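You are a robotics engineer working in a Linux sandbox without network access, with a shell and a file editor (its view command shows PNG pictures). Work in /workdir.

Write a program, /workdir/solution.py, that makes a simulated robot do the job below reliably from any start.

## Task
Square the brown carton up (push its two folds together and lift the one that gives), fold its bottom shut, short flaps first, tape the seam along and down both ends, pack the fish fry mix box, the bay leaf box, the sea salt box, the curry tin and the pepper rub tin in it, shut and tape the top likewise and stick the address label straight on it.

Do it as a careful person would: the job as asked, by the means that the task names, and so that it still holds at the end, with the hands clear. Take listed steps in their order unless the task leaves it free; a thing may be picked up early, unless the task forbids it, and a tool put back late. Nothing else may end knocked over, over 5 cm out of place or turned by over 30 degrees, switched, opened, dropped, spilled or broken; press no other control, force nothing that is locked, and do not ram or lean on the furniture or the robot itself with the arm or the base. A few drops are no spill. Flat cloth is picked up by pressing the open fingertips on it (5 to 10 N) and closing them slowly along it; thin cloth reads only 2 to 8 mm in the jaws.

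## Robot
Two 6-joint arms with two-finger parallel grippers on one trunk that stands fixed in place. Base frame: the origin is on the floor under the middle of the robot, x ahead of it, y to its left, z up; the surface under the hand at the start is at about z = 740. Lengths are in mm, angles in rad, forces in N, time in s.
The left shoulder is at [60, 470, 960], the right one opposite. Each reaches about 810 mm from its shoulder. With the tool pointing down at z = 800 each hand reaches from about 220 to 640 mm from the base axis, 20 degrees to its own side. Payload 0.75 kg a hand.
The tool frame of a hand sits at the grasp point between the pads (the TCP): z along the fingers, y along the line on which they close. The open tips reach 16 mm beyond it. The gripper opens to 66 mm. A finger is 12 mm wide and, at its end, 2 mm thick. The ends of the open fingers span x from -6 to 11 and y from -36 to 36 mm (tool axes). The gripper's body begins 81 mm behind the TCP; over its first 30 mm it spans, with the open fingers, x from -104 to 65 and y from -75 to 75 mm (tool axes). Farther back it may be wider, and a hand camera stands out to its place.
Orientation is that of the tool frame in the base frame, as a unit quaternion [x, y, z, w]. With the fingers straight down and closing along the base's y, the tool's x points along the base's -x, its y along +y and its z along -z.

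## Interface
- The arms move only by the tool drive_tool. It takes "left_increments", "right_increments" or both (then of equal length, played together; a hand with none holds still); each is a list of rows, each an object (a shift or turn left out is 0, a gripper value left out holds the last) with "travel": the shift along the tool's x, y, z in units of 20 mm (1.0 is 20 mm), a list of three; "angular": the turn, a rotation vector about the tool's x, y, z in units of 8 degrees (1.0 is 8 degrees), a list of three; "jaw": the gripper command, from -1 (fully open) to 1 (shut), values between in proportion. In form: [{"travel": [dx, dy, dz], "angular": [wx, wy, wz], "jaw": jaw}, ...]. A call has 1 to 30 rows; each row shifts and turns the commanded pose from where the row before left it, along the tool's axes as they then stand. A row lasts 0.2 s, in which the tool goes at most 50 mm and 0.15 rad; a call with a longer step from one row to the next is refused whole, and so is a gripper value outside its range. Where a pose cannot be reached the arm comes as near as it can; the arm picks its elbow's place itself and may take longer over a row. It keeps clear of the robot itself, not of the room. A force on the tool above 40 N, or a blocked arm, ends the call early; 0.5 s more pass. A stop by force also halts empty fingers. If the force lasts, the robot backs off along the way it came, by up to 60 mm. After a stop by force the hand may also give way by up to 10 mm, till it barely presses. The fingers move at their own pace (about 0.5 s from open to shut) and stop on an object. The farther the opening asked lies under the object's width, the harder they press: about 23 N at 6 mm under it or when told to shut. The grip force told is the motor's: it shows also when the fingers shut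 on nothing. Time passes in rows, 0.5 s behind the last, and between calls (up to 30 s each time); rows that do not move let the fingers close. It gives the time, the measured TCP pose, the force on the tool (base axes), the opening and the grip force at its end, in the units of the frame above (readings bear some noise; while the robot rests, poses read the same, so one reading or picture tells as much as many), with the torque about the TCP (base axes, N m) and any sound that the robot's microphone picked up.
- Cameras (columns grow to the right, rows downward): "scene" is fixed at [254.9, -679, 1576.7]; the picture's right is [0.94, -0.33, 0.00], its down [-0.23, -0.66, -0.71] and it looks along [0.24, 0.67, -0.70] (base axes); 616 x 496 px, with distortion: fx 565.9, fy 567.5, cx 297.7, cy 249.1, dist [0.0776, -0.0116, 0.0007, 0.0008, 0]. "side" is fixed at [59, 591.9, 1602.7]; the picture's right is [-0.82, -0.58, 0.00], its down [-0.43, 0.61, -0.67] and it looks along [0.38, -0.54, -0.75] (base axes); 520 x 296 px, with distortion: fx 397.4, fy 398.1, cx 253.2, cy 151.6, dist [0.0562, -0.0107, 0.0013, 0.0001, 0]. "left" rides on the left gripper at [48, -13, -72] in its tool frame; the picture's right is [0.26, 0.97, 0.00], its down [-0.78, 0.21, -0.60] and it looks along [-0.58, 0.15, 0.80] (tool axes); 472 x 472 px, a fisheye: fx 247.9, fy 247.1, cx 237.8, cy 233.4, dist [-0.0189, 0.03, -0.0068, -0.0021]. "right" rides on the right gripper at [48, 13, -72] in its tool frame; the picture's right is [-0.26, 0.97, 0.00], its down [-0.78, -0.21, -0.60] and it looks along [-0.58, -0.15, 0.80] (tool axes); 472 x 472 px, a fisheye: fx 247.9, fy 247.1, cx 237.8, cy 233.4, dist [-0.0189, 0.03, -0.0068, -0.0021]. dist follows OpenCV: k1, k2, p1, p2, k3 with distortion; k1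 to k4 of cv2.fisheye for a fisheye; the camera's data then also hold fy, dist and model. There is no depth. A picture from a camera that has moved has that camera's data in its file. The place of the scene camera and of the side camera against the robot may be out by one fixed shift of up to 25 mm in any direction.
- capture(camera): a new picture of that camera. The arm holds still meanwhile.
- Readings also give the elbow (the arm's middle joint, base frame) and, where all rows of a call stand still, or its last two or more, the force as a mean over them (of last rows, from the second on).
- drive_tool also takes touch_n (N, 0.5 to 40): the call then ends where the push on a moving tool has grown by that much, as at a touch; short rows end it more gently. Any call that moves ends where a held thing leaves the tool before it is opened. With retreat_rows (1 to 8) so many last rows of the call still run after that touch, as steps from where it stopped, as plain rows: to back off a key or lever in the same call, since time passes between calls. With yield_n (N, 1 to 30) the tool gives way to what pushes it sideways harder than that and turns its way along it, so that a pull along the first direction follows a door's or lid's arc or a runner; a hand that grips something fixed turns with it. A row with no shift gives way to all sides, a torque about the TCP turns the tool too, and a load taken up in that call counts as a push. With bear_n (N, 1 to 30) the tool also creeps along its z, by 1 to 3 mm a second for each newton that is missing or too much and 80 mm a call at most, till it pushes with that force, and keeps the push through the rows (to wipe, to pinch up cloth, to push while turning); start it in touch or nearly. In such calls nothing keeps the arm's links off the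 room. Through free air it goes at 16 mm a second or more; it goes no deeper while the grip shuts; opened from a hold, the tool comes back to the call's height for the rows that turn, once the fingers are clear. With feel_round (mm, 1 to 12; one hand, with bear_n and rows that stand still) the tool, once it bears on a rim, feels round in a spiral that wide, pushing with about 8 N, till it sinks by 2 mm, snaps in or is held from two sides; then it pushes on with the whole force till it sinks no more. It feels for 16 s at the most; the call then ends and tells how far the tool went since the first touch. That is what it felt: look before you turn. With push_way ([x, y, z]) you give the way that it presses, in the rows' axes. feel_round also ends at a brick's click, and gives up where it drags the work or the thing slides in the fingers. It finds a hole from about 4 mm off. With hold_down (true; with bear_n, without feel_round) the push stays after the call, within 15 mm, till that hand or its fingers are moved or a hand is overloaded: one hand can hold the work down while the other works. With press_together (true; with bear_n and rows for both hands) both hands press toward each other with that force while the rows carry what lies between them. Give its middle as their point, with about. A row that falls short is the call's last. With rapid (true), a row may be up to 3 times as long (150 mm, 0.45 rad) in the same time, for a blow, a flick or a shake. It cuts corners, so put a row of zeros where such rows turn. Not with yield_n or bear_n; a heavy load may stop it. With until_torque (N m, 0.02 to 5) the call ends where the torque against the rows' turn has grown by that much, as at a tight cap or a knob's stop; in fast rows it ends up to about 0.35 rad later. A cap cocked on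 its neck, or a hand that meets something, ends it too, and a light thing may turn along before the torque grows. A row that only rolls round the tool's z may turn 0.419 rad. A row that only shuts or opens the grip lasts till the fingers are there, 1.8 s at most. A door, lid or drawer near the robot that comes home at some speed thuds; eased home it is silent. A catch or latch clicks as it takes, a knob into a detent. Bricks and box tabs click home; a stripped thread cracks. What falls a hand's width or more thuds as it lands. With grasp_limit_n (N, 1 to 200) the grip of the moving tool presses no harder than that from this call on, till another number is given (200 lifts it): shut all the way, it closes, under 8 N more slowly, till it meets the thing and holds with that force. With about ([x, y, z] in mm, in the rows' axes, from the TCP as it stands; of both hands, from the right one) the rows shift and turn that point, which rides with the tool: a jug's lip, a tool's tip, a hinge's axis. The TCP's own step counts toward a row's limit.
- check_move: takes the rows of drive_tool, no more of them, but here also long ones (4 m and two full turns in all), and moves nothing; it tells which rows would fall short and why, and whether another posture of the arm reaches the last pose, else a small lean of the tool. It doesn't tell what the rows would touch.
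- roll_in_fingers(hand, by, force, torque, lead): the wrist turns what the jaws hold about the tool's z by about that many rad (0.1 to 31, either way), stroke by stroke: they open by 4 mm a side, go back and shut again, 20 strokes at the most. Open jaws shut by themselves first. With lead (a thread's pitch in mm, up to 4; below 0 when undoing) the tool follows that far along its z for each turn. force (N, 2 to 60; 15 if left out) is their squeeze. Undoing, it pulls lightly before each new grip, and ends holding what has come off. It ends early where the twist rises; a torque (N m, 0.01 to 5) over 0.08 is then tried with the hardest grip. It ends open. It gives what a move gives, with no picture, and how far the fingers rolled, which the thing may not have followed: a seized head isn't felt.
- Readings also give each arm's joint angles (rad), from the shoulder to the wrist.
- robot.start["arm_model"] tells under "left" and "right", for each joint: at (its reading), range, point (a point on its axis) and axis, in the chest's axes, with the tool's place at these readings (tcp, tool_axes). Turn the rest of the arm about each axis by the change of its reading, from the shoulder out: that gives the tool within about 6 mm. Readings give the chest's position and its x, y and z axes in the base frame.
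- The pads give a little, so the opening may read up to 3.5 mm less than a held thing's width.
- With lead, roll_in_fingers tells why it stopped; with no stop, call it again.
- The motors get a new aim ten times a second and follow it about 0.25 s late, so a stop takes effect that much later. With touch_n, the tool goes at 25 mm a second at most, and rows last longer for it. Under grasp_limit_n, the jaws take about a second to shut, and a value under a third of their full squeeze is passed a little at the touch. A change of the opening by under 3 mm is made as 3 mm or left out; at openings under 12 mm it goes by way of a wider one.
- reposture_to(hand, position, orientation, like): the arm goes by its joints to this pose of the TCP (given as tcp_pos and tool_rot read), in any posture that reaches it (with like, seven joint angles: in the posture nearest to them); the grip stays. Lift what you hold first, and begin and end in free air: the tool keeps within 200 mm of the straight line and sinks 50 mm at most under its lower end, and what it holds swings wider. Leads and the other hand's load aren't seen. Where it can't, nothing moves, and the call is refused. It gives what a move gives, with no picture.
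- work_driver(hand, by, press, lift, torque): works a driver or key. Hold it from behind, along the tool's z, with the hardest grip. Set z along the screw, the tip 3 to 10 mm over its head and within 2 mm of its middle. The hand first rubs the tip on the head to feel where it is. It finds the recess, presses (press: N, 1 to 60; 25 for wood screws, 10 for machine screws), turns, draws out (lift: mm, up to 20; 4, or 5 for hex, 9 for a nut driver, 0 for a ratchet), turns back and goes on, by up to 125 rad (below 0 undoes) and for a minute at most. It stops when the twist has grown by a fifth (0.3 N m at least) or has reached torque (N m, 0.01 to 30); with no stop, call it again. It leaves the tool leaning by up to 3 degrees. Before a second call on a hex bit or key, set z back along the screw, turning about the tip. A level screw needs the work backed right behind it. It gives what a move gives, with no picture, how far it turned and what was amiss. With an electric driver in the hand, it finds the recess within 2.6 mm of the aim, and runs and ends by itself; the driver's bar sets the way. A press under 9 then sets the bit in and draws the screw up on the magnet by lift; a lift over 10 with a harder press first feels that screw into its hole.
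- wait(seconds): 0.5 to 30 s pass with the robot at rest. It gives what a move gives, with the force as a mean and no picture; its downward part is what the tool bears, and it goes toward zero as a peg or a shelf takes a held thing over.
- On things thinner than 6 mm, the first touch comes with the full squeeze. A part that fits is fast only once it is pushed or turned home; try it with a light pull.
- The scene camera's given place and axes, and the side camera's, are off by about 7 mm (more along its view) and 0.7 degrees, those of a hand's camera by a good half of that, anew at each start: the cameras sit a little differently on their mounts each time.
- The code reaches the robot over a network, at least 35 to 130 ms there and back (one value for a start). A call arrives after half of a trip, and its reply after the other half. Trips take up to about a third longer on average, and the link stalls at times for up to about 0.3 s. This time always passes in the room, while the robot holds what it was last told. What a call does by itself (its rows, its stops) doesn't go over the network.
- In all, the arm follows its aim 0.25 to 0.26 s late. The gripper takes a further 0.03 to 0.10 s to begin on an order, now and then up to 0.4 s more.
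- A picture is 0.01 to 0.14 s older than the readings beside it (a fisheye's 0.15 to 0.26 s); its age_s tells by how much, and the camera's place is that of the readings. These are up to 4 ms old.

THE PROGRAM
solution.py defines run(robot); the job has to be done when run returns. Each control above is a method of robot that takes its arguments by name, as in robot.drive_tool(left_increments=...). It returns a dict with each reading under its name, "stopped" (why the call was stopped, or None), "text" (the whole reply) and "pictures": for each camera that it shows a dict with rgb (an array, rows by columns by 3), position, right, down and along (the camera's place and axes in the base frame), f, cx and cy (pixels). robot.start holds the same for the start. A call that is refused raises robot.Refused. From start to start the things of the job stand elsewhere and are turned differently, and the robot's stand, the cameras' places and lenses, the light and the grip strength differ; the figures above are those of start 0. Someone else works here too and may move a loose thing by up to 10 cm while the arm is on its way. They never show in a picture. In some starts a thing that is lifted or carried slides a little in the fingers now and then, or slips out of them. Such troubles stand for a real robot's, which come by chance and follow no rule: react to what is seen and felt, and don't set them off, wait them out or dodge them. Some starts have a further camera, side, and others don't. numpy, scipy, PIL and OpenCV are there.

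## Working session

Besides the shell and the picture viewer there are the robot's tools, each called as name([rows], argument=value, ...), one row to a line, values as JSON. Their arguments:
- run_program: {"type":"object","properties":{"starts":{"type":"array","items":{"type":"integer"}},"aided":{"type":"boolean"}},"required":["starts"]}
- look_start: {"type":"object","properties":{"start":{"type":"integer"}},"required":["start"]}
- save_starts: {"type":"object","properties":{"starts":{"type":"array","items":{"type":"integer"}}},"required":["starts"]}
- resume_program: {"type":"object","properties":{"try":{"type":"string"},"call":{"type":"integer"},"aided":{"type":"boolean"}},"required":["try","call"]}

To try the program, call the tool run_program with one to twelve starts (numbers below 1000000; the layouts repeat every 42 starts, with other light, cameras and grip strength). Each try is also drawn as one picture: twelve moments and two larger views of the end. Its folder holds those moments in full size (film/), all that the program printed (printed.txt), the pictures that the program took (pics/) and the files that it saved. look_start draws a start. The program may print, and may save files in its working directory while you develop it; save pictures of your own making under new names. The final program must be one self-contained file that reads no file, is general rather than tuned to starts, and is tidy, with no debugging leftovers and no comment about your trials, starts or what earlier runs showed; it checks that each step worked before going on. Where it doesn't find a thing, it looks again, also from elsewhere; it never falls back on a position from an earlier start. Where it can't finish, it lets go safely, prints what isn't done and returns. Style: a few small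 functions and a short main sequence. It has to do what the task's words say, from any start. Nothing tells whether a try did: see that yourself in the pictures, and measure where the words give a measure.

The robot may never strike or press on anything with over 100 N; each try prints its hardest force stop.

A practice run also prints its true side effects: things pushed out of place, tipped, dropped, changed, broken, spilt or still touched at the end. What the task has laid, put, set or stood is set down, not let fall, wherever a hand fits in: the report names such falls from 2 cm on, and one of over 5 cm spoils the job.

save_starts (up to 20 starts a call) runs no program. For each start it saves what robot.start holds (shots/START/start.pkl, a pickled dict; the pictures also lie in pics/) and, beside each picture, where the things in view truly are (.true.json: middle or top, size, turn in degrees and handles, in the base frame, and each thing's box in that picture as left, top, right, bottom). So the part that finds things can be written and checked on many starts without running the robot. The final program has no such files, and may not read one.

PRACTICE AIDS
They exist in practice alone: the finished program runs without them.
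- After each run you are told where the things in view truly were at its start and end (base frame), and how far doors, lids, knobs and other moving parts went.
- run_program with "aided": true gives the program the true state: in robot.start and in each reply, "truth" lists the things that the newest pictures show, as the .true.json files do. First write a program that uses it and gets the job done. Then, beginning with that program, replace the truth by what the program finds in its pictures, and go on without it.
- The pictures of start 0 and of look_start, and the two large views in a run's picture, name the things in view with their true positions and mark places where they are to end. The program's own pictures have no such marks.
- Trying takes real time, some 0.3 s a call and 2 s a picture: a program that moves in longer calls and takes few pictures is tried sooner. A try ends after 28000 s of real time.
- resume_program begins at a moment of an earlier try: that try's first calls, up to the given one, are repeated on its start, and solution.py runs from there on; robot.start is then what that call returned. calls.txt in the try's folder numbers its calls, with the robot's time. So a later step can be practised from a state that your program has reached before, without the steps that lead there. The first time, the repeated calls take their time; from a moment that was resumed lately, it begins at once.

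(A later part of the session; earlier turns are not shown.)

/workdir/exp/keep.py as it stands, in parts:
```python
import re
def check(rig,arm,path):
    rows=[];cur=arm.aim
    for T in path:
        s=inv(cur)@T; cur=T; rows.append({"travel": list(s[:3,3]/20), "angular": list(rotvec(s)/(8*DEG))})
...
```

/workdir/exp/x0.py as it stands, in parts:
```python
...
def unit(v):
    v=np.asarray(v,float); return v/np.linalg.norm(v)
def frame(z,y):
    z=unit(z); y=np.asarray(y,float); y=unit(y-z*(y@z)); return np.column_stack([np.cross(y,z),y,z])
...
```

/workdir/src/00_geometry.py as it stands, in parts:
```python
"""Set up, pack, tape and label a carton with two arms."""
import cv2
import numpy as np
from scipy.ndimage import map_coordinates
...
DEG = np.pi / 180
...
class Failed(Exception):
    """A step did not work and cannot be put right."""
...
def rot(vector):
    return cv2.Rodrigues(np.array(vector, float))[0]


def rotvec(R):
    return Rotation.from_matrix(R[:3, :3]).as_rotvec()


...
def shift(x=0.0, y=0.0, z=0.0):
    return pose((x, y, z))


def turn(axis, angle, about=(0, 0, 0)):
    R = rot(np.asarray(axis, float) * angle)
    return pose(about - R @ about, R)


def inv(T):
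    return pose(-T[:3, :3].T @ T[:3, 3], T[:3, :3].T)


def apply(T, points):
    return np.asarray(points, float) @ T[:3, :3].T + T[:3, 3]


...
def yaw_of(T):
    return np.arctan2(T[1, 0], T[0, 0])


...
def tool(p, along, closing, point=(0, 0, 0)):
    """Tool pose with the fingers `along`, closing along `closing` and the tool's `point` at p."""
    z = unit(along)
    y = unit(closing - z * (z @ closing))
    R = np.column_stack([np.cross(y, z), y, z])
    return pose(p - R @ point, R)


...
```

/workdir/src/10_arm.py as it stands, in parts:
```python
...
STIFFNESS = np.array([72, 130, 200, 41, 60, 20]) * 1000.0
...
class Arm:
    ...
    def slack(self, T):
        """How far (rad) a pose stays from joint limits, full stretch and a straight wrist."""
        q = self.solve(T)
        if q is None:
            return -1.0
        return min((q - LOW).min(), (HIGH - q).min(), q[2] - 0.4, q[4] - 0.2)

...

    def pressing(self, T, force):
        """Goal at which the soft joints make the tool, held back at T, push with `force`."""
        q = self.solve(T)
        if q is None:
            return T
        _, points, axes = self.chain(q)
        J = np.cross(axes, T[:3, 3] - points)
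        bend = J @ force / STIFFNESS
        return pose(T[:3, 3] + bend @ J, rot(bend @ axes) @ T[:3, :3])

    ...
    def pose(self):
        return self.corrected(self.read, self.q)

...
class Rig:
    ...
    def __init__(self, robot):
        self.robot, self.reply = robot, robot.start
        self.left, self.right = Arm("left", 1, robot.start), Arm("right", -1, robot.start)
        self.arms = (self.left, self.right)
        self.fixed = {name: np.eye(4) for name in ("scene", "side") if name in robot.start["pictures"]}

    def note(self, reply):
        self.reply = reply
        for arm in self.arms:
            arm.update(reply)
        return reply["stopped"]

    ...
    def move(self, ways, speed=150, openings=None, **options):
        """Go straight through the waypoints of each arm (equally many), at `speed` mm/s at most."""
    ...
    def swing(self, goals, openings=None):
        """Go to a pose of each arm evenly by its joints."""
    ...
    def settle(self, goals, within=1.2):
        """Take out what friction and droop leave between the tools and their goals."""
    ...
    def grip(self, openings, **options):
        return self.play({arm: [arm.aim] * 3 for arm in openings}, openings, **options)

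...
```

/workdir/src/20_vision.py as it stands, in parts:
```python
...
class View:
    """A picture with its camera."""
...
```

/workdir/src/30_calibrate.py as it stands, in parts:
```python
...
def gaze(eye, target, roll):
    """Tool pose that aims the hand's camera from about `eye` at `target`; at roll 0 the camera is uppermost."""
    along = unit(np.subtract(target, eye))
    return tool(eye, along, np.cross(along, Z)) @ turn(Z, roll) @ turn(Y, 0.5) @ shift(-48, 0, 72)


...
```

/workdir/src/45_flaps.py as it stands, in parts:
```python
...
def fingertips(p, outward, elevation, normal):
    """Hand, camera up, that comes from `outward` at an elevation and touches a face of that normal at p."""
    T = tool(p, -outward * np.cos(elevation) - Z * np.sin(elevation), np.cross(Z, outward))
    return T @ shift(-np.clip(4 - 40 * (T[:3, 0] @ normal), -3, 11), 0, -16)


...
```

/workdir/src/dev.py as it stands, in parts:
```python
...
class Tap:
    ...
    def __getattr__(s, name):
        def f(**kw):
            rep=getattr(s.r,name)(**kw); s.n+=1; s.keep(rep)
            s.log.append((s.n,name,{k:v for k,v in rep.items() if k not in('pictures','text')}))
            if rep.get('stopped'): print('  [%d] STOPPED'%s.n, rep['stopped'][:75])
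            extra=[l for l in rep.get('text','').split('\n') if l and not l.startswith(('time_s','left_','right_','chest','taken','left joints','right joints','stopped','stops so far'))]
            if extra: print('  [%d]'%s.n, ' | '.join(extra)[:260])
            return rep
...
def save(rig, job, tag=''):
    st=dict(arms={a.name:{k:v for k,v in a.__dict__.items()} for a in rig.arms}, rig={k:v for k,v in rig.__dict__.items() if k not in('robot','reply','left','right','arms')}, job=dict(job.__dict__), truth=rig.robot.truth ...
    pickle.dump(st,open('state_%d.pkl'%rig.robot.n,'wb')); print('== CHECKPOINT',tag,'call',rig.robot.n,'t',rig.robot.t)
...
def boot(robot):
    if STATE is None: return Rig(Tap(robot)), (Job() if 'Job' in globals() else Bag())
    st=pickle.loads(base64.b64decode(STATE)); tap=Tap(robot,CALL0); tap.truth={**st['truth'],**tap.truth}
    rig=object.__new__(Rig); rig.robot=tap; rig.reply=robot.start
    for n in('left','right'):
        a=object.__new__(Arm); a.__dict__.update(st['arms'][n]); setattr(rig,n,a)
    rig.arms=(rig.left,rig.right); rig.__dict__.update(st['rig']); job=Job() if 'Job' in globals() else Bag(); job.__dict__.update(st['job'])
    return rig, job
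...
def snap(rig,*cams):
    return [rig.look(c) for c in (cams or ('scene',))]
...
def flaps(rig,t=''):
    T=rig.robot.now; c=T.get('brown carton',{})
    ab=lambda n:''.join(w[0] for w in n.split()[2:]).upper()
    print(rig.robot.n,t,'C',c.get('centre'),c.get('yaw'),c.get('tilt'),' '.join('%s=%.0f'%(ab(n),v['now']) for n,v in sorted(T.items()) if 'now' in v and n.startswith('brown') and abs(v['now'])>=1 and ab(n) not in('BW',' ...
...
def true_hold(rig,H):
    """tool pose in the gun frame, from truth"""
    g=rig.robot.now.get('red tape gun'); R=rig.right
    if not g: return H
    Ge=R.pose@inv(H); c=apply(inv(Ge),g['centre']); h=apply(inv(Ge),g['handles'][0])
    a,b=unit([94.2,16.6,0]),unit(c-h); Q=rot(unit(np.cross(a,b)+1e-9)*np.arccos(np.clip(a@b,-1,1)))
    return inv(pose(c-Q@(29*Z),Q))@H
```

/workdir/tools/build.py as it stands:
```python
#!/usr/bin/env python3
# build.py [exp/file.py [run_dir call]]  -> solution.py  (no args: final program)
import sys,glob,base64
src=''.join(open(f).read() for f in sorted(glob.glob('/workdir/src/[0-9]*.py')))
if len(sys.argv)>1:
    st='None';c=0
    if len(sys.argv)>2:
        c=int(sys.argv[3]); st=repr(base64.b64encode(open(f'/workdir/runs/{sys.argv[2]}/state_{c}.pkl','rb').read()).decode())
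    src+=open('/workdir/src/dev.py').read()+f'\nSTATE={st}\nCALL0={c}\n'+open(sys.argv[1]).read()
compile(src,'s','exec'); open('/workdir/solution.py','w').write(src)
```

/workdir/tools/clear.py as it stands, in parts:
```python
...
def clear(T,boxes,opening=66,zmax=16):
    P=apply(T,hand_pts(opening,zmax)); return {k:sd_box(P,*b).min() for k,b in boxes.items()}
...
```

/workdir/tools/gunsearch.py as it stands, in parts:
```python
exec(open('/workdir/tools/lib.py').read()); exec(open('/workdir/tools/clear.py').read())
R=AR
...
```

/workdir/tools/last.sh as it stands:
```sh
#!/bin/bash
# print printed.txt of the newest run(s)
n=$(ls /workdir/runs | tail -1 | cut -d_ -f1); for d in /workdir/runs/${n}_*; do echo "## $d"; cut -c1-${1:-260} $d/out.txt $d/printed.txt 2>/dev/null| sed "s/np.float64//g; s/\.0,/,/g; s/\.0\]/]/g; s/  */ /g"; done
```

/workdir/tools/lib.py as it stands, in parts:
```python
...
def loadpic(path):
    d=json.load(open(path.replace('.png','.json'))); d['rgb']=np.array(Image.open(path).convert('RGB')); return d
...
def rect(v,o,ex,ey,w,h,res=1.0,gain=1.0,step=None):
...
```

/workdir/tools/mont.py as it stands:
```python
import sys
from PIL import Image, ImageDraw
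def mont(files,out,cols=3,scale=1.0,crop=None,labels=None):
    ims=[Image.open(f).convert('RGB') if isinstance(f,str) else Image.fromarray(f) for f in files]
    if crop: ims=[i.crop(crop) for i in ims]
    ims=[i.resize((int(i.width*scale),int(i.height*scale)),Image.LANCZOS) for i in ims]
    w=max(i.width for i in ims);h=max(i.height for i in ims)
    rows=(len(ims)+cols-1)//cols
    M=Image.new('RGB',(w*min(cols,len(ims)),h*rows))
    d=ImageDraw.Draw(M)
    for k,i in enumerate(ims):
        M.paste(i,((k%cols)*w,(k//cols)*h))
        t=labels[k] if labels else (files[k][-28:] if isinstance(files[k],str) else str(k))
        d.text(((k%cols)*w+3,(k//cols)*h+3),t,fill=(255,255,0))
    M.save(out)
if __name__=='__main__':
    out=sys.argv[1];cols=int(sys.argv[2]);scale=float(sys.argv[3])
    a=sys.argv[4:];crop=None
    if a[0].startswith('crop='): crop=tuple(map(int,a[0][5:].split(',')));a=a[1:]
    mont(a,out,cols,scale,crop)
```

resume_program(try="073_start27", call=111, aided=true)

```text
start 27: the program ran to its end; ended at 244 s after 40 calls; force stops 1, the hardest at 40 N; side effects: parcel front bottom is still touched; parcel gun is still touched; picture: runs/074_start27/film.png
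truly, at the start (base frame, mm): brown carton middle [395.0, -45.0, 742.0], turned -90.0 degrees; fish fry mix box middle [375.0, 275.0, 772.0], turned 135.0 degrees; brown carton inside top [350.0, -45.0, 828.0], turned -90.0 degrees; bay leaf box middle [482.0, 306.0, 767.0], turned 135.0 degrees; sea salt box middle [483.0, 446.0, 769.0], turned 135.0 degrees; curry tin middle [412.0, 383.0, 772.0], turned 132.0 degrees; pepper rub tin middle [554.0, 368.0, 772.0], turned 132.0 degrees; address label middle [639.0, -430.0, 815.0], turned -90.0 degrees; brown carton front bottom flap middle [301.0, -45.0, 742.0], turned to 0.0 degrees (shut 90.0, open 0.0); brown carton left bottom flap middle [305.0, -10.0, 749.0], turned to 0.0 degrees (shut 90.0, open 0.0); brown carton left wall middle [395.0, -10.0, 749.0], turned to 2.0 degrees (shut 90.0, open 0.0); brown carton back bottom flap middle [301.0, -215.0, 752.0], turned to 0.0 degrees (shut 90.0, open 0.0); brown carton back wall middle [395.0, -215.0, 752.0], turned to 178.0 degrees (shut 90.0, open 0.0); seasoning board middle [445.0, 339.0, 746.0], turned 132.0 degrees; brown carton left top flap middle [485.0, -10.0, 749.0], turned to 0.0 degrees (shut 90.0, open 0.0); brown carton front top flap middle [489.0, -45.0, 742.0], turned to 0.0 degrees (shut 90.0, open 0.0)
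truly, at the end (base frame, mm): brown carton middle [372.0, -211.0, 876.0], turned -37.0 degrees; fish fry mix box middle [375.0, 275.0, 772.0], turned 135.0 degrees; brown carton inside top [424.0, -141.0, 921.0], turned -37.0 degrees; bay leaf box middle [482.0, 306.0, 767.0], turned 135.0 degrees; sea salt box middle [483.0, 446.0, 769.0], turned 135.0 degrees; curry tin middle [412.0, 383.0, 772.0], turned 132.0 degrees; pepper rub tin middle [554.0, 368.0, 772.0], turned 132.0 degrees; address label middle [639.0, -430.0, 815.0], turned -90.0 degrees; brown carton left bottom flap middle [362.0, -97.0, 923.0], turned to 90.0 degrees (shut 90.0, open 0.0); brown carton left wall middle [328.0, -70.0, 876.0], turned to 88.1 degrees (shut 90.0, open 0.0); red tape gun middle [347.0, -90.0, 1124.0], turned -45.0 degrees; brown carton front bottom flap middle [398.0, -176.0, 927.0], turned to 90.3 degrees (shut 90.0, open 0.0); brown carton back bottom flap middle [454.0, -109.0, 927.0], turned to 90.2 degrees (shut 90.0, open 0.0); brown carton back wall middle [480.0, -74.0, 876.0], turned to 91.9 degrees (shut 90.0, open 0.0); brown carton left top flap middle [328.0, -70.0, 786.0], turned to 0.0 degrees (shut 90.0, open 0.0); brown carton right bottom flap middle [490.0, -189.0, 923.0], turned to 90.0 degrees (shut 90.0, open 0.0)
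truly, parts that move: brown carton front bottom flap turns from 90 (shut) to 0 (open) degrees: 0 at the start, 0 to 90.3 on the way, 90.3 at the end; brown carton left bottom flap turns from 90 (shut) to 0 (open) degrees: 0 at the start, 0 to 90 on the way, 90 at the end; brown carton left wall turns from 90 (shut) to 0 (open) degrees: 2 at the start, 2 to 88.1 on the way, 88.1 at the end; brown carton back bottom flap turns from 90 (shut) to 0 (open) degrees: 0 at the start, 0 to 90.3 on the way, 90.2 at the end; brown carton back wall turns from 90 (shut) to 0 (open) degrees: 178 at the start, 91.9 to 178 on the way, 91.9 at the end; brown carton left top flap turns from 90 (shut) to 0 (open) degrees: 0 at the start, 0 to 0 on the way, 0 at the end; brown carton front top flap turns from 90 (shut) to 0 (open) degrees: 0 at the start, 0 to 0 on the way, 0 at the end; brown carton right bottom flap turns from 90 (shut) to 0 (open) degrees: 90 at the start, 90 to 90 on the way, 90 at the end
```

```bash
cd /workdir && tools/last.sh 200
```

```text
## /workdir/runs/074_start27
 [116] heard: rip
stuck [-105. -1.5 65.7] 62
 (-110, 94, 85) span 34 dir 12 pitch 87 [-102. 9. 84.] 
 (-110, 109, 85) span 47 dir 7 pitch 87 [-102. 8. 98.] 
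 (-110, 124, 85) span 62 dir 3 pitch 86 [-103. 7. 114.] 
 (-110, 139, 85) span 78 dir -0 pitch 86 [-105. 9. 130.] 
 (-110, 154, 85) span 94 dir 1 pitch 87 [-104. 8. 146.] 
 [122] heard: snap
 (-110, 169, 85) span 108 dir -1 pitch 86 [-105. 6. 160.] snap
 [127] heard: rip
stuck [-66.8 0. 66.3] 62
 (-60, 79, 85) span 21 dir 39 pitch 86 [-57. 8. 67.] 
 (-40, 84, 90) span 40 dir 61 pitch 90 [-37. 9. 72.] 
 (-25, 84, 90) span 51 dir 72 pitch 91 [-23. 7. 69.] 
 (-25, 84, 100) span 54 dir 78 pitch 100 [-21. 10. 73.] 
 (-25, 84, 110) span 53 dir 88 pitch 110 [-22. 10. 73.] 
 (-25, 84, 120) span 52 dir 98 pitch 120 [-22. 7. 72.] 
 (-25, 84, 130) span 54 dir 107 pitch 130 [-21. 6. 74.] 
 (-25, 84, 140) span 58 dir 110 pitch 140 [-20. 6. 81.] 
 (-25, 84, 150) span 63 dir 104 pitch 151 [-27. 5. 98.] 
 (-25, 84, 160) span 73 dir 98 pitch 165 [-41. 5. 119.] 
 [139] heard: snap, rip
 [142] heard: rip
stuck [-41.2 -1.9 66.1] 62
 [143] heard: rip
 (-20, 79, 60) span 35 dir 6 pitch 57 [-28. 2. 79.] rip
 (-10, 84, 40) span 50 dir -11 pitch 37 [-17. 3. 89.] 
 [145] right hand out of reach, approached as far as the arm can: row 3 (row 3: the arm would meet the other arm; short by 4.0 mm and 0.017 rad) | the left wrist leant on something, up to 15 N
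 (0, 94, 30) span 63 dir -36 pitch 30 [-24. 4. 110.] 
 [146] right hand out of reach, approached as far as the arm can: row 1 (row 1: the arm would meet the other arm; short by 7.0 mm and 0.017 rad) | the left wrist leant on something, up to 16 N
 (12, 106, 30) span 63 dir -36 pitch 30 [-24. 7. 110.] 
 [147] right hand out of reach, approached as far as the arm can: row 1 (row 1: the arm would meet the other arm; short by 9.0 mm and 0.017 rad) | the left wrist leant on something, up to 16 N
 (24, 118, 30) span 64 dir -37 pitch 30 [-24. 7. 111.] 
 [148] right hand out of reach, approached as far as the arm can: row 1 (row 1: the arm would meet the other arm; short by 9.0 mm and 0.017 rad) | the left wrist leant on something, up to 16 N
 (36, 130, 30) span 64 dir -37 pitch 30 [-24. 7. 111.] 
 [149] right hand out of reach, approached as far as the arm can: row 1 (row 1: the arm would meet the other arm; short by 10.0 mm and 0.0 rad) | the left wrist leant on something, up to 16 N
 (48, 142, 30) span 64 dir -37 pitch 30 [-24. 7. 111.] 
 [150] STOPPED stopped in row 10 (right hand): the force on the tool passed its limit at 4
 [150] the left forearm leant on something, up to 32 N | heard: snap | hardest press of base, trunk or arm so far: 32 N
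 (60, 154, 30) span 106 dir -47 pitch 24 [-13. 24. 149.] snap
== CHECKPOINT end call 151 t 243.8
```

```bash
cd /workdir
python3 tools/mont.py v/a.png 5 0.62 $(for i in 1 3 5 8 12 14 18 21 24 26 29 33 35 38 41; do echo shots/$i/pics/000_scene.png; done)
```

```text
(no output)
```

View /workdir/v/a.png

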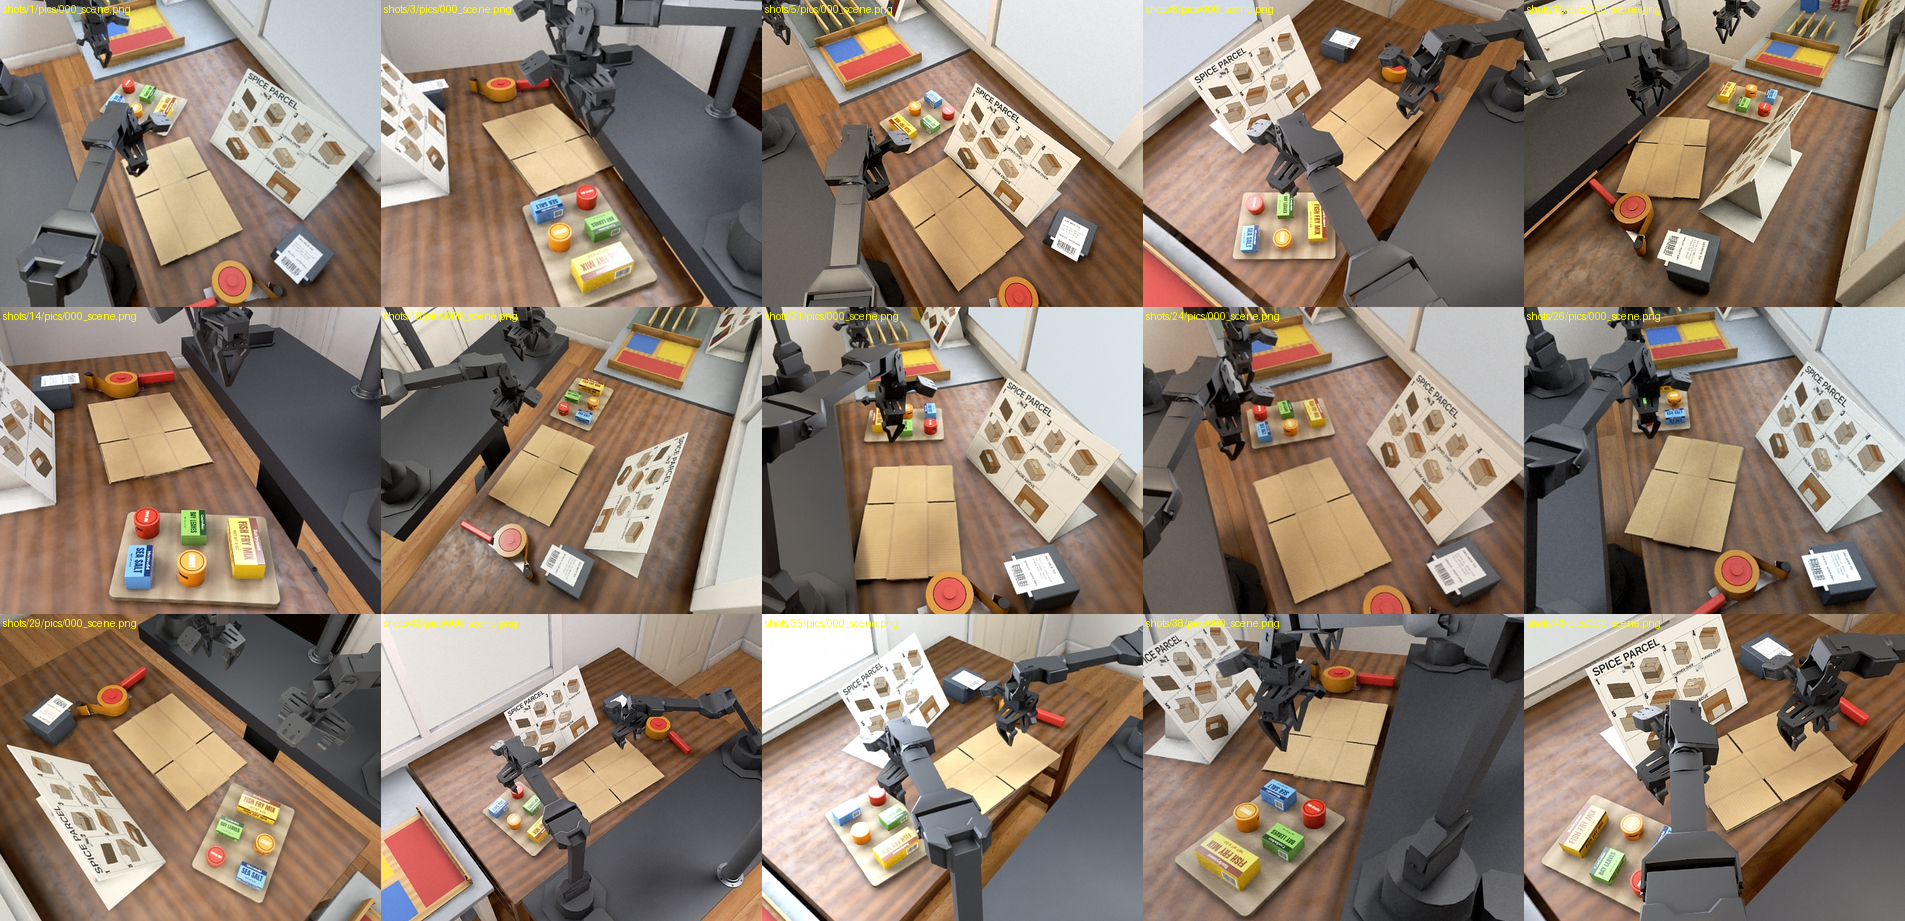

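```bash
cd /workdir && cat > /tmp/a.py <<'E'
exec(open('tools/lib.py').read())
ims=[]
for s in (3,14,29,12,18,33):
    v=View(loadpic(f'shots/{s}/pics/000_scene.png'))
    im=rect(v,(500,-250,740),(0,-1,0),(-1,0,0),1500,900,res=2.4,step=100); cv2.putText(im,str(s),(5,20),0,.7,(255,255,0),2); ims.append(im)
Image.fromarray(np.vstack([np.hstack(ims[:3]),np.hstack(ims[3:])])).save('v/a.png')
E
python3 /tmp/a.py
```

```text
(no output)
```

View /workdir/v/a.png

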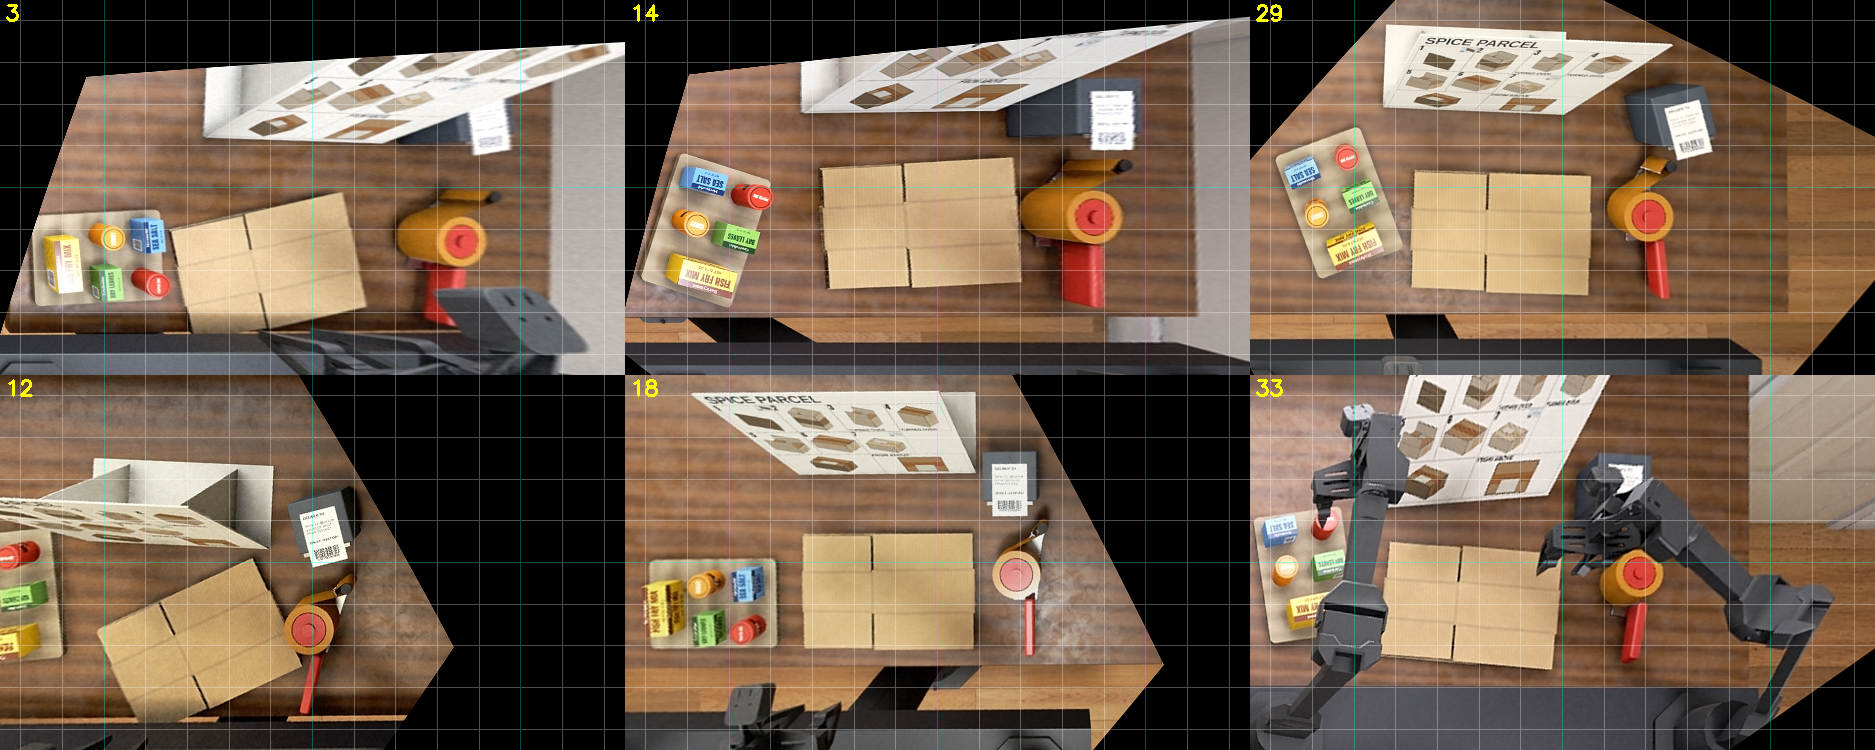

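```bash
cd /workdir && python3 - <<'E'
import re
p='src/10_arm.py'; s=open(p).read()
s=s.replace('''    def pressing(self, T, force):
        """Goal at which the soft joints make the tool, held back at T, push with `force`."""''','''    def pressing(self, T, force, at=None):
        """Goal at which the soft joints make the tool, held back at T, push with `force` (at a point, or its TCP)."""''')
s=s.replace('''        J = np.cross(axes, T[:3, 3] - points)
        bend = J @ force / STIFFNESS
        return pose(T[:3, 3] + bend @ J, rot(bend @ axes) @ T[:3, :3])''','''        bend = np.cross(axes, (T[:3, 3] if at is None else at) - points) @ force / STIFFNESS
        return pose(T[:3, 3] + bend @ np.cross(axes, T[:3, 3] - points), rot(bend @ axes) @ T[:3, :3])''')
s=s.replace('''        self.reply = reply
        for arm in self.arms:''','''        self.reply = reply
        self.sounds += re.findall("[a-z]+", str(reply.get("heard") or ""))
        for arm in self.arms:''')
s=s.replace('''        self.robot, self.reply = robot, robot.start
''','''        self.robot, self.reply, self.sounds = robot, robot.start, []
''')
open(p,'w').write(s)
p='src/00_geometry.py'; s=open(p).read()
s=s.replace('import cv2\n','import re\n\nimport cv2\n'); open(p,'w').write(s)
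p='src/dev.py'; s=open(p).read()
s=s.replace("rig.robot=tap; rig.reply=robot.start","rig.robot=tap; rig.reply=robot.start; rig.sounds=[]")
s=s.replace("'stopped','stops so far'))]","'stopped','stops so far')+(() if globals().get('HEAR') else ('heard: rip',)))]")
open(p,'w').write(s)
E
cat > src/50_gun.py <<'E'


# ---------------------------------------------------------------- the tape gun
# Gun frame: x to the nose, z up along the roller while the gun lies on its side, origin on the table.

ROLLER, ROLLER_RADIUS = np.array([139.5, -47.5, 29.0]), 12.0
GUN_WEIGHT, GUN_CENTRE = 3.7, np.array([38.0, 14.0, 29.0])
TOP_GRIP = tool(np.array([-52, -14, 29.0]), -Z, Y)
WORK_GRIP = tool(np.array([-52, -14, 22.0]), (np.sin(42 * DEG), 0, -np.cos(42 * DEG)), -Y)
ROOF, END = 52.5 + ROLLER_RADIUS, 124 + ROLLER_RADIUS
ROOF_STRETCHES, WALL_STRETCHES = 12, 2


def gun_rolled(lying, t):
    """The gun part t of the way from lying to standing on its roller, whose lower rim stays in place."""
    rim = ROLLER * (1, 1, 0) - ROLLER_RADIUS * Y
    yaw = yaw_of(lying) + (-70 * DEG - yaw_of(lying)) * t
    return (pose(apply(lying, rim), rot(Z * yaw)) @ turn(X, 90 * DEG * t)
            @ turn(Z, -35 * DEG * t, ROLLER_RADIUS * Y) @ pose(-rim))


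def gun_upright(box, centre, pitch):
    """The gun with its roller's middle at `centre` of the box frame, trailing along the seam, handle up by `pitch`."""
    return box @ pose(centre, np.column_stack([-X, Z, Y])) @ turn(Z, -pitch * DEG) @ pose(-ROLLER)


class Taping:
    """Steers the held gun's roller in the box frame. Each stretch of tape that sticks is heard to rip off the roll."""

    def __init__(self, rig, box, hold):
        self.rig, self.arm, self.box, self.hold = rig, rig.right, box, hold
        self.bias = np.zeros(3)
        rig.sounds.clear()

    @property
    def stuck(self):
        return self.rig.sounds.count("rip")

    @property
    def roller(self):
        return apply(inv(self.box) @ self.arm.pose @ inv(self.hold), ROLLER)

    def goal(self, x, z, pitch, push=np.zeros(3)):
        gun = gun_upright(self.box, self.bias + (x, 0, z), pitch)
        T = self.arm.pressing(gun @ self.hold, GUN_WEIGHT * Z, apply(gun, GUN_CENTRE))
        return self.arm.pressing(T, self.box[:3, :3] @ push, apply(gun, ROLLER))

    def go(self, *places, speed=50):
        self.rig.move({self.arm: [self.goal(*place) for place in places]}, speed)

    def hover(self, x, z, pitch):
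        """Bring the roller to a place in free air, and learn how far the arm falls short there."""
        self.go((x, z, pitch), speed=80)
        self.hold = held_gun(self.rig, self.hold)
        for _ in range(4):
            error = (x, 0, z) - self.roller
            if np.linalg.norm(error) < 4:
                break
            self.bias = np.clip(self.bias + 0.8 * error, -30, 30)
            self.go((x, z, pitch))

    def wipe(self, end, top, pitch, force, count):
        """Press on an end wall while sliding down from `top`, which twists the gun least, till `count` is reached."""
        self.hover(end * (END + 12), top, pitch)
        for step in range(1, 6):
            self.go((end * END, top - 5 * step, pitch, -end * force * min(1, step / 3) * X), speed=40)
            if self.stuck >= count:
                break
        self.go((end * (END + 12), self.roller[2], pitch))

    def along_wall(self, end, pitch):
        """Stick both stretches of an end wall, in the order in which the tape runs."""
        before = self.stuck
        for force in (8, 11, 14):
            for top in (48, 18)[::end]:
                self.wipe(end, top, pitch, force, self.stuck + 1)
                if self.stuck >= before + WALL_STRETCHES:
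                    return
        raise Failed("the tape does not stick on an end wall")

    def along_roof(self, first, last):
        """Stick the seam from stretch `first` up to stretch `last`, going back over what has not stuck."""
        before, start = self.stuck - first, -120 + 20 * first
        for force in (6, 8, 10):
            self.hover(start + 6, ROOF + 12, 90)
            self.go((start + 6, ROOF, 90, -force * Z), speed=40)
            for x in np.linspace(start + 6, -118 + 20 * last, (last - first) // 2 + 1)[1:]:
                self.bias[1] -= 0.6 * self.roller[1]
                self.go((x, ROOF, 90, force * (0.3 * X - Z)), speed=40)
                if self.stuck >= before + last:
                    break
            self.go((self.roller[0], ROOF + 15, 90))
            if self.stuck >= before + last:
                return
        raise Failed("the tape does not stick on the seam")

    def cut(self):
        """Tilt the blade against the tape and draw the gun away till the tape parts."""
        for place in ((175, 15, 45), (190, 45, 70), (195, 85, 80), (195, 125, 80), (195, 165, 80)):
            self.go(place, speed=80)
            if "snap" in self.rig.sounds:
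                return
        raise Failed("the tape is not cut")
E
cat >> src/dev.py <<'E'
def held_gun(rig,H): return true_hold(rig,H)
def trace_taping():
    _go=Taping.go
    def go(s,*p,**k):
        n=s.stuck; _go(s,*p,**k); rig=s.rig; Ht=true_hold(rig,s.hold); G=inv(s.box)@s.arm.pose@inv(Ht); q=p[-1]; c=rig.robot.now.get('brown carton',{})
        print(rig.robot.n,np.round(q[:3]).astype(int),'F%d'%(np.abs(q[3]).max() if len(q)>3 else 0),'true',apply(G,ROLLER).round().astype(int),'rot',(rotvec(s.hold@inv(Ht))/DEG).round().astype(int)[1:],'sl %.1f'%s.arm.slack(s.goal(*q)),'RIP %d'%s.stuck if s.stuck>n else '')
    Taping.go=go
E
cat > exp/t4.py <<'E'
def experiment(rig,job):
    L,R=rig.arms; B=job.box; G=job.G; H=WORK_GRIP; trace_taping()
    rig.move({R:shift(z=30)@G@H})
    rig.move({R:G@H},speed=60); rig.settle({R:G@H})
    rig.grip({R:0}); H=inv(G)@R.pose
    rig.move({R:[gun_rolled(G,t)@H for t in np.linspace(.1,1,10)]},speed=120)
    rig.move({R:shift(z=120)@R.goal})
    t=Taping(rig,B,held_gun(rig,H)); print(t.hold[:3,3])
    rig.swing({R:t.goal(-165,45,110)})
    t.along_wall(-1,110); snap(rig,'side')
    t.go((-146,78,100),speed=80)
    t.along_roof(0,5)
    rig.move({L:shift(z=60)@L.goal},speed=60); flaps(rig)
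    T=B@fingertips(np.array([0,-62,52.]),-Y,40*DEG,Z); print(L.slack(T))
    rig.swing({L:shift(0,0,60)@T},openings={L:0})
    rig.move({L:[shift(z=20)@T,L.pressing(T,-8*Z)]}); flaps(rig); snap(rig,'side')
    t.along_roof(5,12)
    t.go((135,82,60),(150,65,35),speed=80)
    t.along_wall(1,35)
    t.cut(); job.H=t.hold; snap(rig,'side','scene'); flaps(rig)
E
python3 tools/build.py exp/t4.py 072_start27 96
```

```text
(no output)
```

resume_program(try="072_start27", call=96, aided=true)

```text
start 27: the program ran to its end; ended at 239 s after 49 calls; force stops 0; side effects: parcel gun is still touched; picture: runs/075_start27/film.png
truly, at the start (base frame, mm): brown carton middle [395.0, -45.0, 742.0], turned -90.0 degrees; fish fry mix box middle [375.0, 275.0, 772.0], turned 135.0 degrees; brown carton inside top [350.0, -45.0, 828.0], turned -90.0 degrees; bay leaf box middle [482.0, 306.0, 767.0], turned 135.0 degrees; sea salt box middle [483.0, 446.0, 769.0], turned 135.0 degrees; curry tin middle [412.0, 383.0, 772.0], turned 132.0 degrees; pepper rub tin middle [554.0, 368.0, 772.0], turned 132.0 degrees; address label middle [639.0, -430.0, 815.0], turned -90.0 degrees; brown carton front bottom flap middle [301.0, -45.0, 742.0], turned to 0.0 degrees (shut 90.0, open 0.0); brown carton left bottom flap middle [305.0, -10.0, 749.0], turned to 0.0 degrees (shut 90.0, open 0.0); brown carton left wall middle [395.0, -10.0, 749.0], turned to 2.0 degrees (shut 90.0, open 0.0); brown carton back bottom flap middle [301.0, -215.0, 752.0], turned to 0.0 degrees (shut 90.0, open 0.0); brown carton back wall middle [395.0, -215.0, 752.0], turned to 178.0 degrees (shut 90.0, open 0.0); seasoning board middle [445.0, 339.0, 746.0], turned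 132.0 degrees; brown carton left top flap middle [485.0, -10.0, 749.0], turned to 0.0 degrees (shut 90.0, open 0.0); brown carton front top flap middle [489.0, -45.0, 742.0], turned to 0.0 degrees (shut 90.0, open 0.0)
truly, at the end (base frame, mm): brown carton middle [363.0, -202.0, 876.0], turned -39.0 degrees; fish fry mix box middle [375.0, 275.0, 772.0], turned 135.0 degrees; brown carton inside top [418.0, -135.0, 921.0], turned -39.0 degrees; bay leaf box middle [482.0, 306.0, 767.0], turned 135.0 degrees; sea salt box middle [483.0, 446.0, 769.0], turned 135.0 degrees; curry tin middle [412.0, 383.0, 772.0], turned 132.0 degrees; pepper rub tin middle [554.0, 368.0, 772.0], turned 132.0 degrees; address label middle [639.0, -430.0, 815.0], turned -90.0 degrees; brown carton left bottom flap middle [358.0, -88.0, 923.0], turned to 90.0 degrees (shut 90.0, open 0.0); brown carton left wall middle [326.0, -60.0, 876.0], turned to 88.1 degrees (shut 90.0, open 0.0); red tape gun middle [516.0, -215.0, 1088.0], turned 175.0 degrees; brown carton front bottom flap middle [390.0, -169.0, 927.0], turned to 90.3 degrees (shut 90.0, open 0.0); brown carton back bottom flap middle [450.0, -105.0, 927.0], turned to 90.3 degrees (shut 90.0, open 0.0); brown carton back wall middle [477.0, -71.0, 876.0], turned to 91.9 degrees (shut 90.0, open 0.0); brown carton left top flap middle [326.0, -60.0, 787.0], turned to 0.0 degrees (shut 90.0, open 0.0); brown carton right bottom flap middle [482.0, -185.0, 923.0], turned to 90.0 degrees (shut 90.0, open 0.0)
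truly, parts that move: brown carton front bottom flap turns from 90 (shut) to 0 (open) degrees: 0 at the start, 0 to 90.3 on the way, 90.3 at the end; brown carton left bottom flap turns from 90 (shut) to 0 (open) degrees: 0 at the start, 0 to 90 on the way, 90 at the end; brown carton left wall turns from 90 (shut) to 0 (open) degrees: 2 at the start, 2 to 88.8 on the way, 88.1 at the end; brown carton back bottom flap turns from 90 (shut) to 0 (open) degrees: 0 at the start, 0 to 90.3 on the way, 90.3 at the end; brown carton back wall turns from 90 (shut) to 0 (open) degrees: 178 at the start, 91.2 to 178 on the way, 91.9 at the end; brown carton left top flap turns from 90 (shut) to 0 (open) degrees: 0 at the start, 0 to 0 on the way, 0 at the end; brown carton front top flap turns from 90 (shut) to 0 (open) degrees: 0 at the start, -3.1 to 0.7 on the way, -0.6 at the end; brown carton right bottom flap turns from 90 (shut) to 0 (open) degrees: 86.7 at the start, 86.6 to 90 on the way, 90 at the end
```

```bash
cd /workdir && tools/last.sh 200
```

```text
## /workdir/runs/075_start27
[-51.6 -18.9 22.2]
105 [-148 18 110] F0 true [-149 -2 9] rot [1 1] sl 0.6 
106 [-148 18 110] F0 true [-142 2 16] rot [ 0 -1] sl 0.5 
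107 [-148 18 110] F0 true [-145 -1 29] rot [0 0] sl 0.5 
108 [-148 18 110] F0 true [-148 -3 24] rot [0 0] sl 0.5 
109 [-148 18 110] F0 true [-146 -1 16] rot [0 0] sl 0.5 
110 [-136 13 110] F2 true [-139 2 5] rot [0 1] sl 0.6 
111 [-136 8 110] F5 true [-138 -2 -5] rot [1 4] sl 0.6 
112 [-136 3 110] F8 true [-140 -6 -12] rot [1 7] sl 0.7 
113 [-136 -2 110] F8 true [-138 -5 -17] rot [1 7] sl 0.7 
114 [-136 -7 110] F8 true [-140 -4 -21] rot [1 8] sl 0.7 
115 [-148 -7 110] F0 true [-148 -9 -11] rot [3 2] sl 0.6 
116 [-148 48 110] F0 true [-149 -9 44] rot [3 2] sl 0.4 
117 [-148 48 110] F0 true [-145 9 52] rot [0 0] sl 0.3 
118 [-148 48 110] F0 true [-151 4 49] rot [0 0] sl 0.2 
119 [-148 48 110] F0 true [-152 2 48] rot [0 0] sl 0.2 
120 [-136 43 110] F2 true [-139 1 32] rot [0 0] sl 0.4 
121 [-136 38 110] F5 true [-139 0 22] rot [0 4] sl 0.4 RIP 1
122 [-148 29 110] F0 true [-144 -5 28] rot [1 0] sl 0.3 
123 [-148 18 110] F0 true [-147 -6 14] rot [1 0] sl 0.4 
124 [-148 18 110] F0 true [-146 3 20] rot [0 0] sl 0.3 
125 [-148 18 110] F0 true [-149 1 19] rot [0 0] sl 0.3 
126 [-136 13 110] F3 true [-138 3 3] rot [0 0] sl 0.4 
127 [-136 8 110] F7 true [-140 -1 -4] rot [0 5] sl 0.4 RIP 2
128 [-148 4 110] F0 true [-146 -2 4] rot [1 0] sl 0.4 
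130 [-146 78 100] F0 true [-150 -1 67] rot [1 0] sl 0.3 
131 [-114 76 90] F0 true [-117 -3 68] rot [ 1 -1] sl 0.7 
132 [-114 76 90] F0 true [-117 5 70] rot [1 0] sl 0.6 
133 [-114 76 90] F0 true [-116 1 87] rot [0 0] sl 0.6 
134 [-114 76 90] F0 true [-119 -3 83] rot [0 1] sl 0.6 
135 [-114 76 90] F0 true [-115 -2 70] rot [0 0] sl 0.7 
 [136] heard: snap, rip
136 [-114 64 90] F6 true [-116 -3 66] rot [0 0] sl 0.7 RIP 3
137 [-66 64 90] F6 true [-56 -3 66] rot [ 0 -1] sl 0.9 RIP 5
138 [-18 64 90] F6 true [-7 2 66] rot [ 0 -1] sl 0.8 RIP 6
139 [-11 80 90] F0 true [-6 5 68] rot [ 0 -1] sl 0.9 
 [140] heard: snap
140 [-114 76 90] F0 true [-103 4 77] rot [ 0 -2] sl 0.7 
141 [-114 76 90] F0 true [-115 1 76] rot [0 1] sl 0.7 
142 [-114 64 90] F8 true [-122 0 66] rot [-1 0] sl 0.7 RIP 7
143 [-66 64 90] F8 true [-63 2 66] rot [-1 0] sl 0.9 RIP 8
144 [-64 80 90] F0 true [-65 5 72] rot [ 0 -1] sl 0.8 
145 C [363, -202, 876] -39.0 90 BBF=90 FBF=90 LBF=90 LW=88 RBF=90
-1.0
Traceback (most recent call last):
 File "solution.py", line 750, in run
 try: experiment(rig,job)
 ~~~~~~~~~~^^^^^^^^^
 File "solution.py", line 796, in experiment
 rig.swing({L:shift(0,0,60)@T},openings={L:0})
 ~~~~~~~~~^^^^^^^^^^^^^^^^^^^^^^^^^^^^^^^^^^^^
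 File "solution.py", line 250, in swing
 ends = {arm: (arm.solve(arm.aim), arm.solve(arm.as_read(T))) for arm, T in goals.items()}
 ~~~~~~~~~~~^^^
 File "solution.py", line 172, in as_read
 raise Failed(f"the {self.name} arm cannot reach {np.round(T[:3, 3])}")
<run_path>.Failed: the left arm cannot reach [ 469. -85. 1001.]

== CHECKPOINT end call 145 t 239.3
```

```bash
cd /workdir && ls runs/075_start27/film | head -20; python3 - <<'E'
from PIL import Image
im=Image.open('/workdir/runs/075_start27/film.png'); print(im.size)
E
```

```text
00_126s.png
01_133s.png
02_142s.png
03_152s.png
04_162s.png
05_172s.png
06_182s.png
07_193s.png
08_203s.png
09_215s.png
10_228s.png
11_239s.png
(1280, 1000)
```

View /workdir/runs/075_start27/film.png

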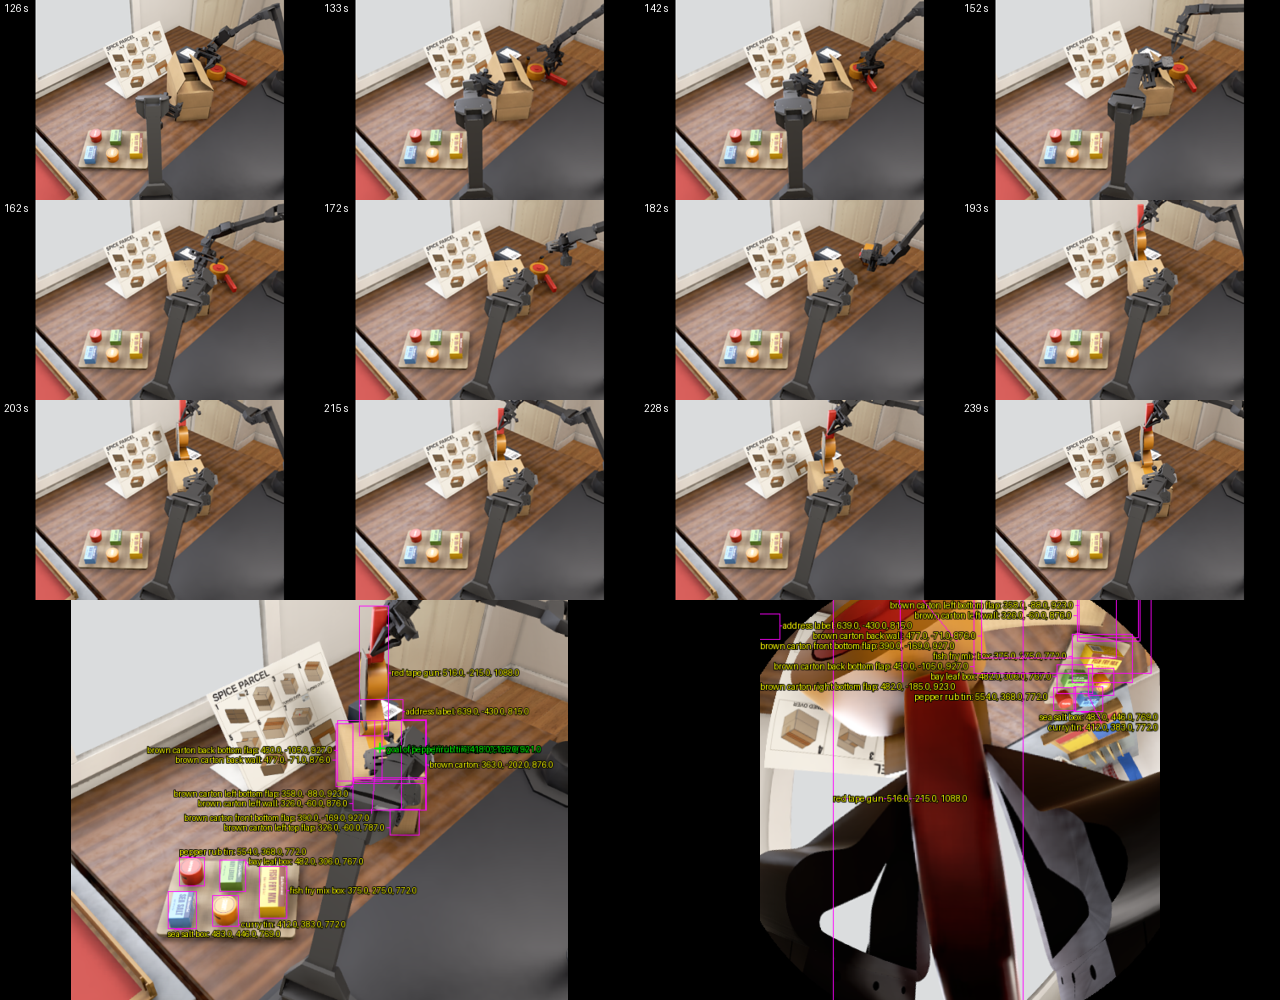

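```bash
cd /workdir && cat > exp/t5.py <<'E'
def experiment(rig,job):
    L,R=rig.arms; B=job.box; trace_taping()
    t=Taping(rig,B,held_gun(rig,job.H))
    t.go((-148,45,110)); t.go((-148,20,110)); t.bias+=(-148,0,20)-t.roller; print(t.bias)
    for top in (22,50):
        n=t.stuck; t.go((-150,top+15,110),(-146,top,110))
        for F in (3,5,7,9,11):
            t.go((-END,top,110,F*X),speed=40)
            if t.stuck>n: break
        t.go((-150,top,110))
    t.go((-146,85,100),(-114,90,90),speed=80)
    t.go((-114,ROOF,90,-6*Z),speed=40)
    t.go((-14,ROOF,90,-6*Z),speed=20)
    t.go((-10,ROOF+20,90))
    rig.move({L:shift(z=60)@L.goal},speed=60); flaps(rig)
    T=B@fingertips(np.array([50,-62,52.]),unit(X-Y),45*DEG,Z); print(L.slack(T))
    rig.move({L:[shift(z=50)@T,shift(z=20)@T,L.pressing(T,-8*Z)]},openings={L:0}); flaps(rig); snap(rig,L)
    t.go((-10,ROOF,90,-6*Z),speed=40)
    t.go((50,ROOF,90,-6*Z),speed=60)
    t.go((55,ROOF+25,90),(90,ROOF+25,90)); snap(rig,L)
    t.go((90,ROOF,90,-6*Z),speed=40); snap(rig,L)
    t.go((115,ROOF,90,-6*Z),speed=20)
    t.go((120,ROOF+20,90),(140,85,60),(152,70,35),speed=80)
    t.go((148,50,35)); print(t.bias, t.roller)
    for z,F in ((48,3),(45,5),(40,7),(30,7),(20,7),(10,7),(0,7)):
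        t.go((END,z,35,-F*X),speed=40)
    t.cut(); job.H=t.hold
    rig.move({R:shift(0,-150,120)@R.goal}); rig.move({L:shift(z=80)@L.goal}); save(rig,job,'taped')
    for e,tg in (((60,-40,230),(40,0,52)),((300,-100,150),(124,0,40))):
        rig.swing({L:gaze(apply(B,e),apply(B,tg),0)}); snap(rig,L)
    snap(rig,'side')
E
python3 tools/build.py exp/t5.py 073_start27 111
```

```text
(no output)
```

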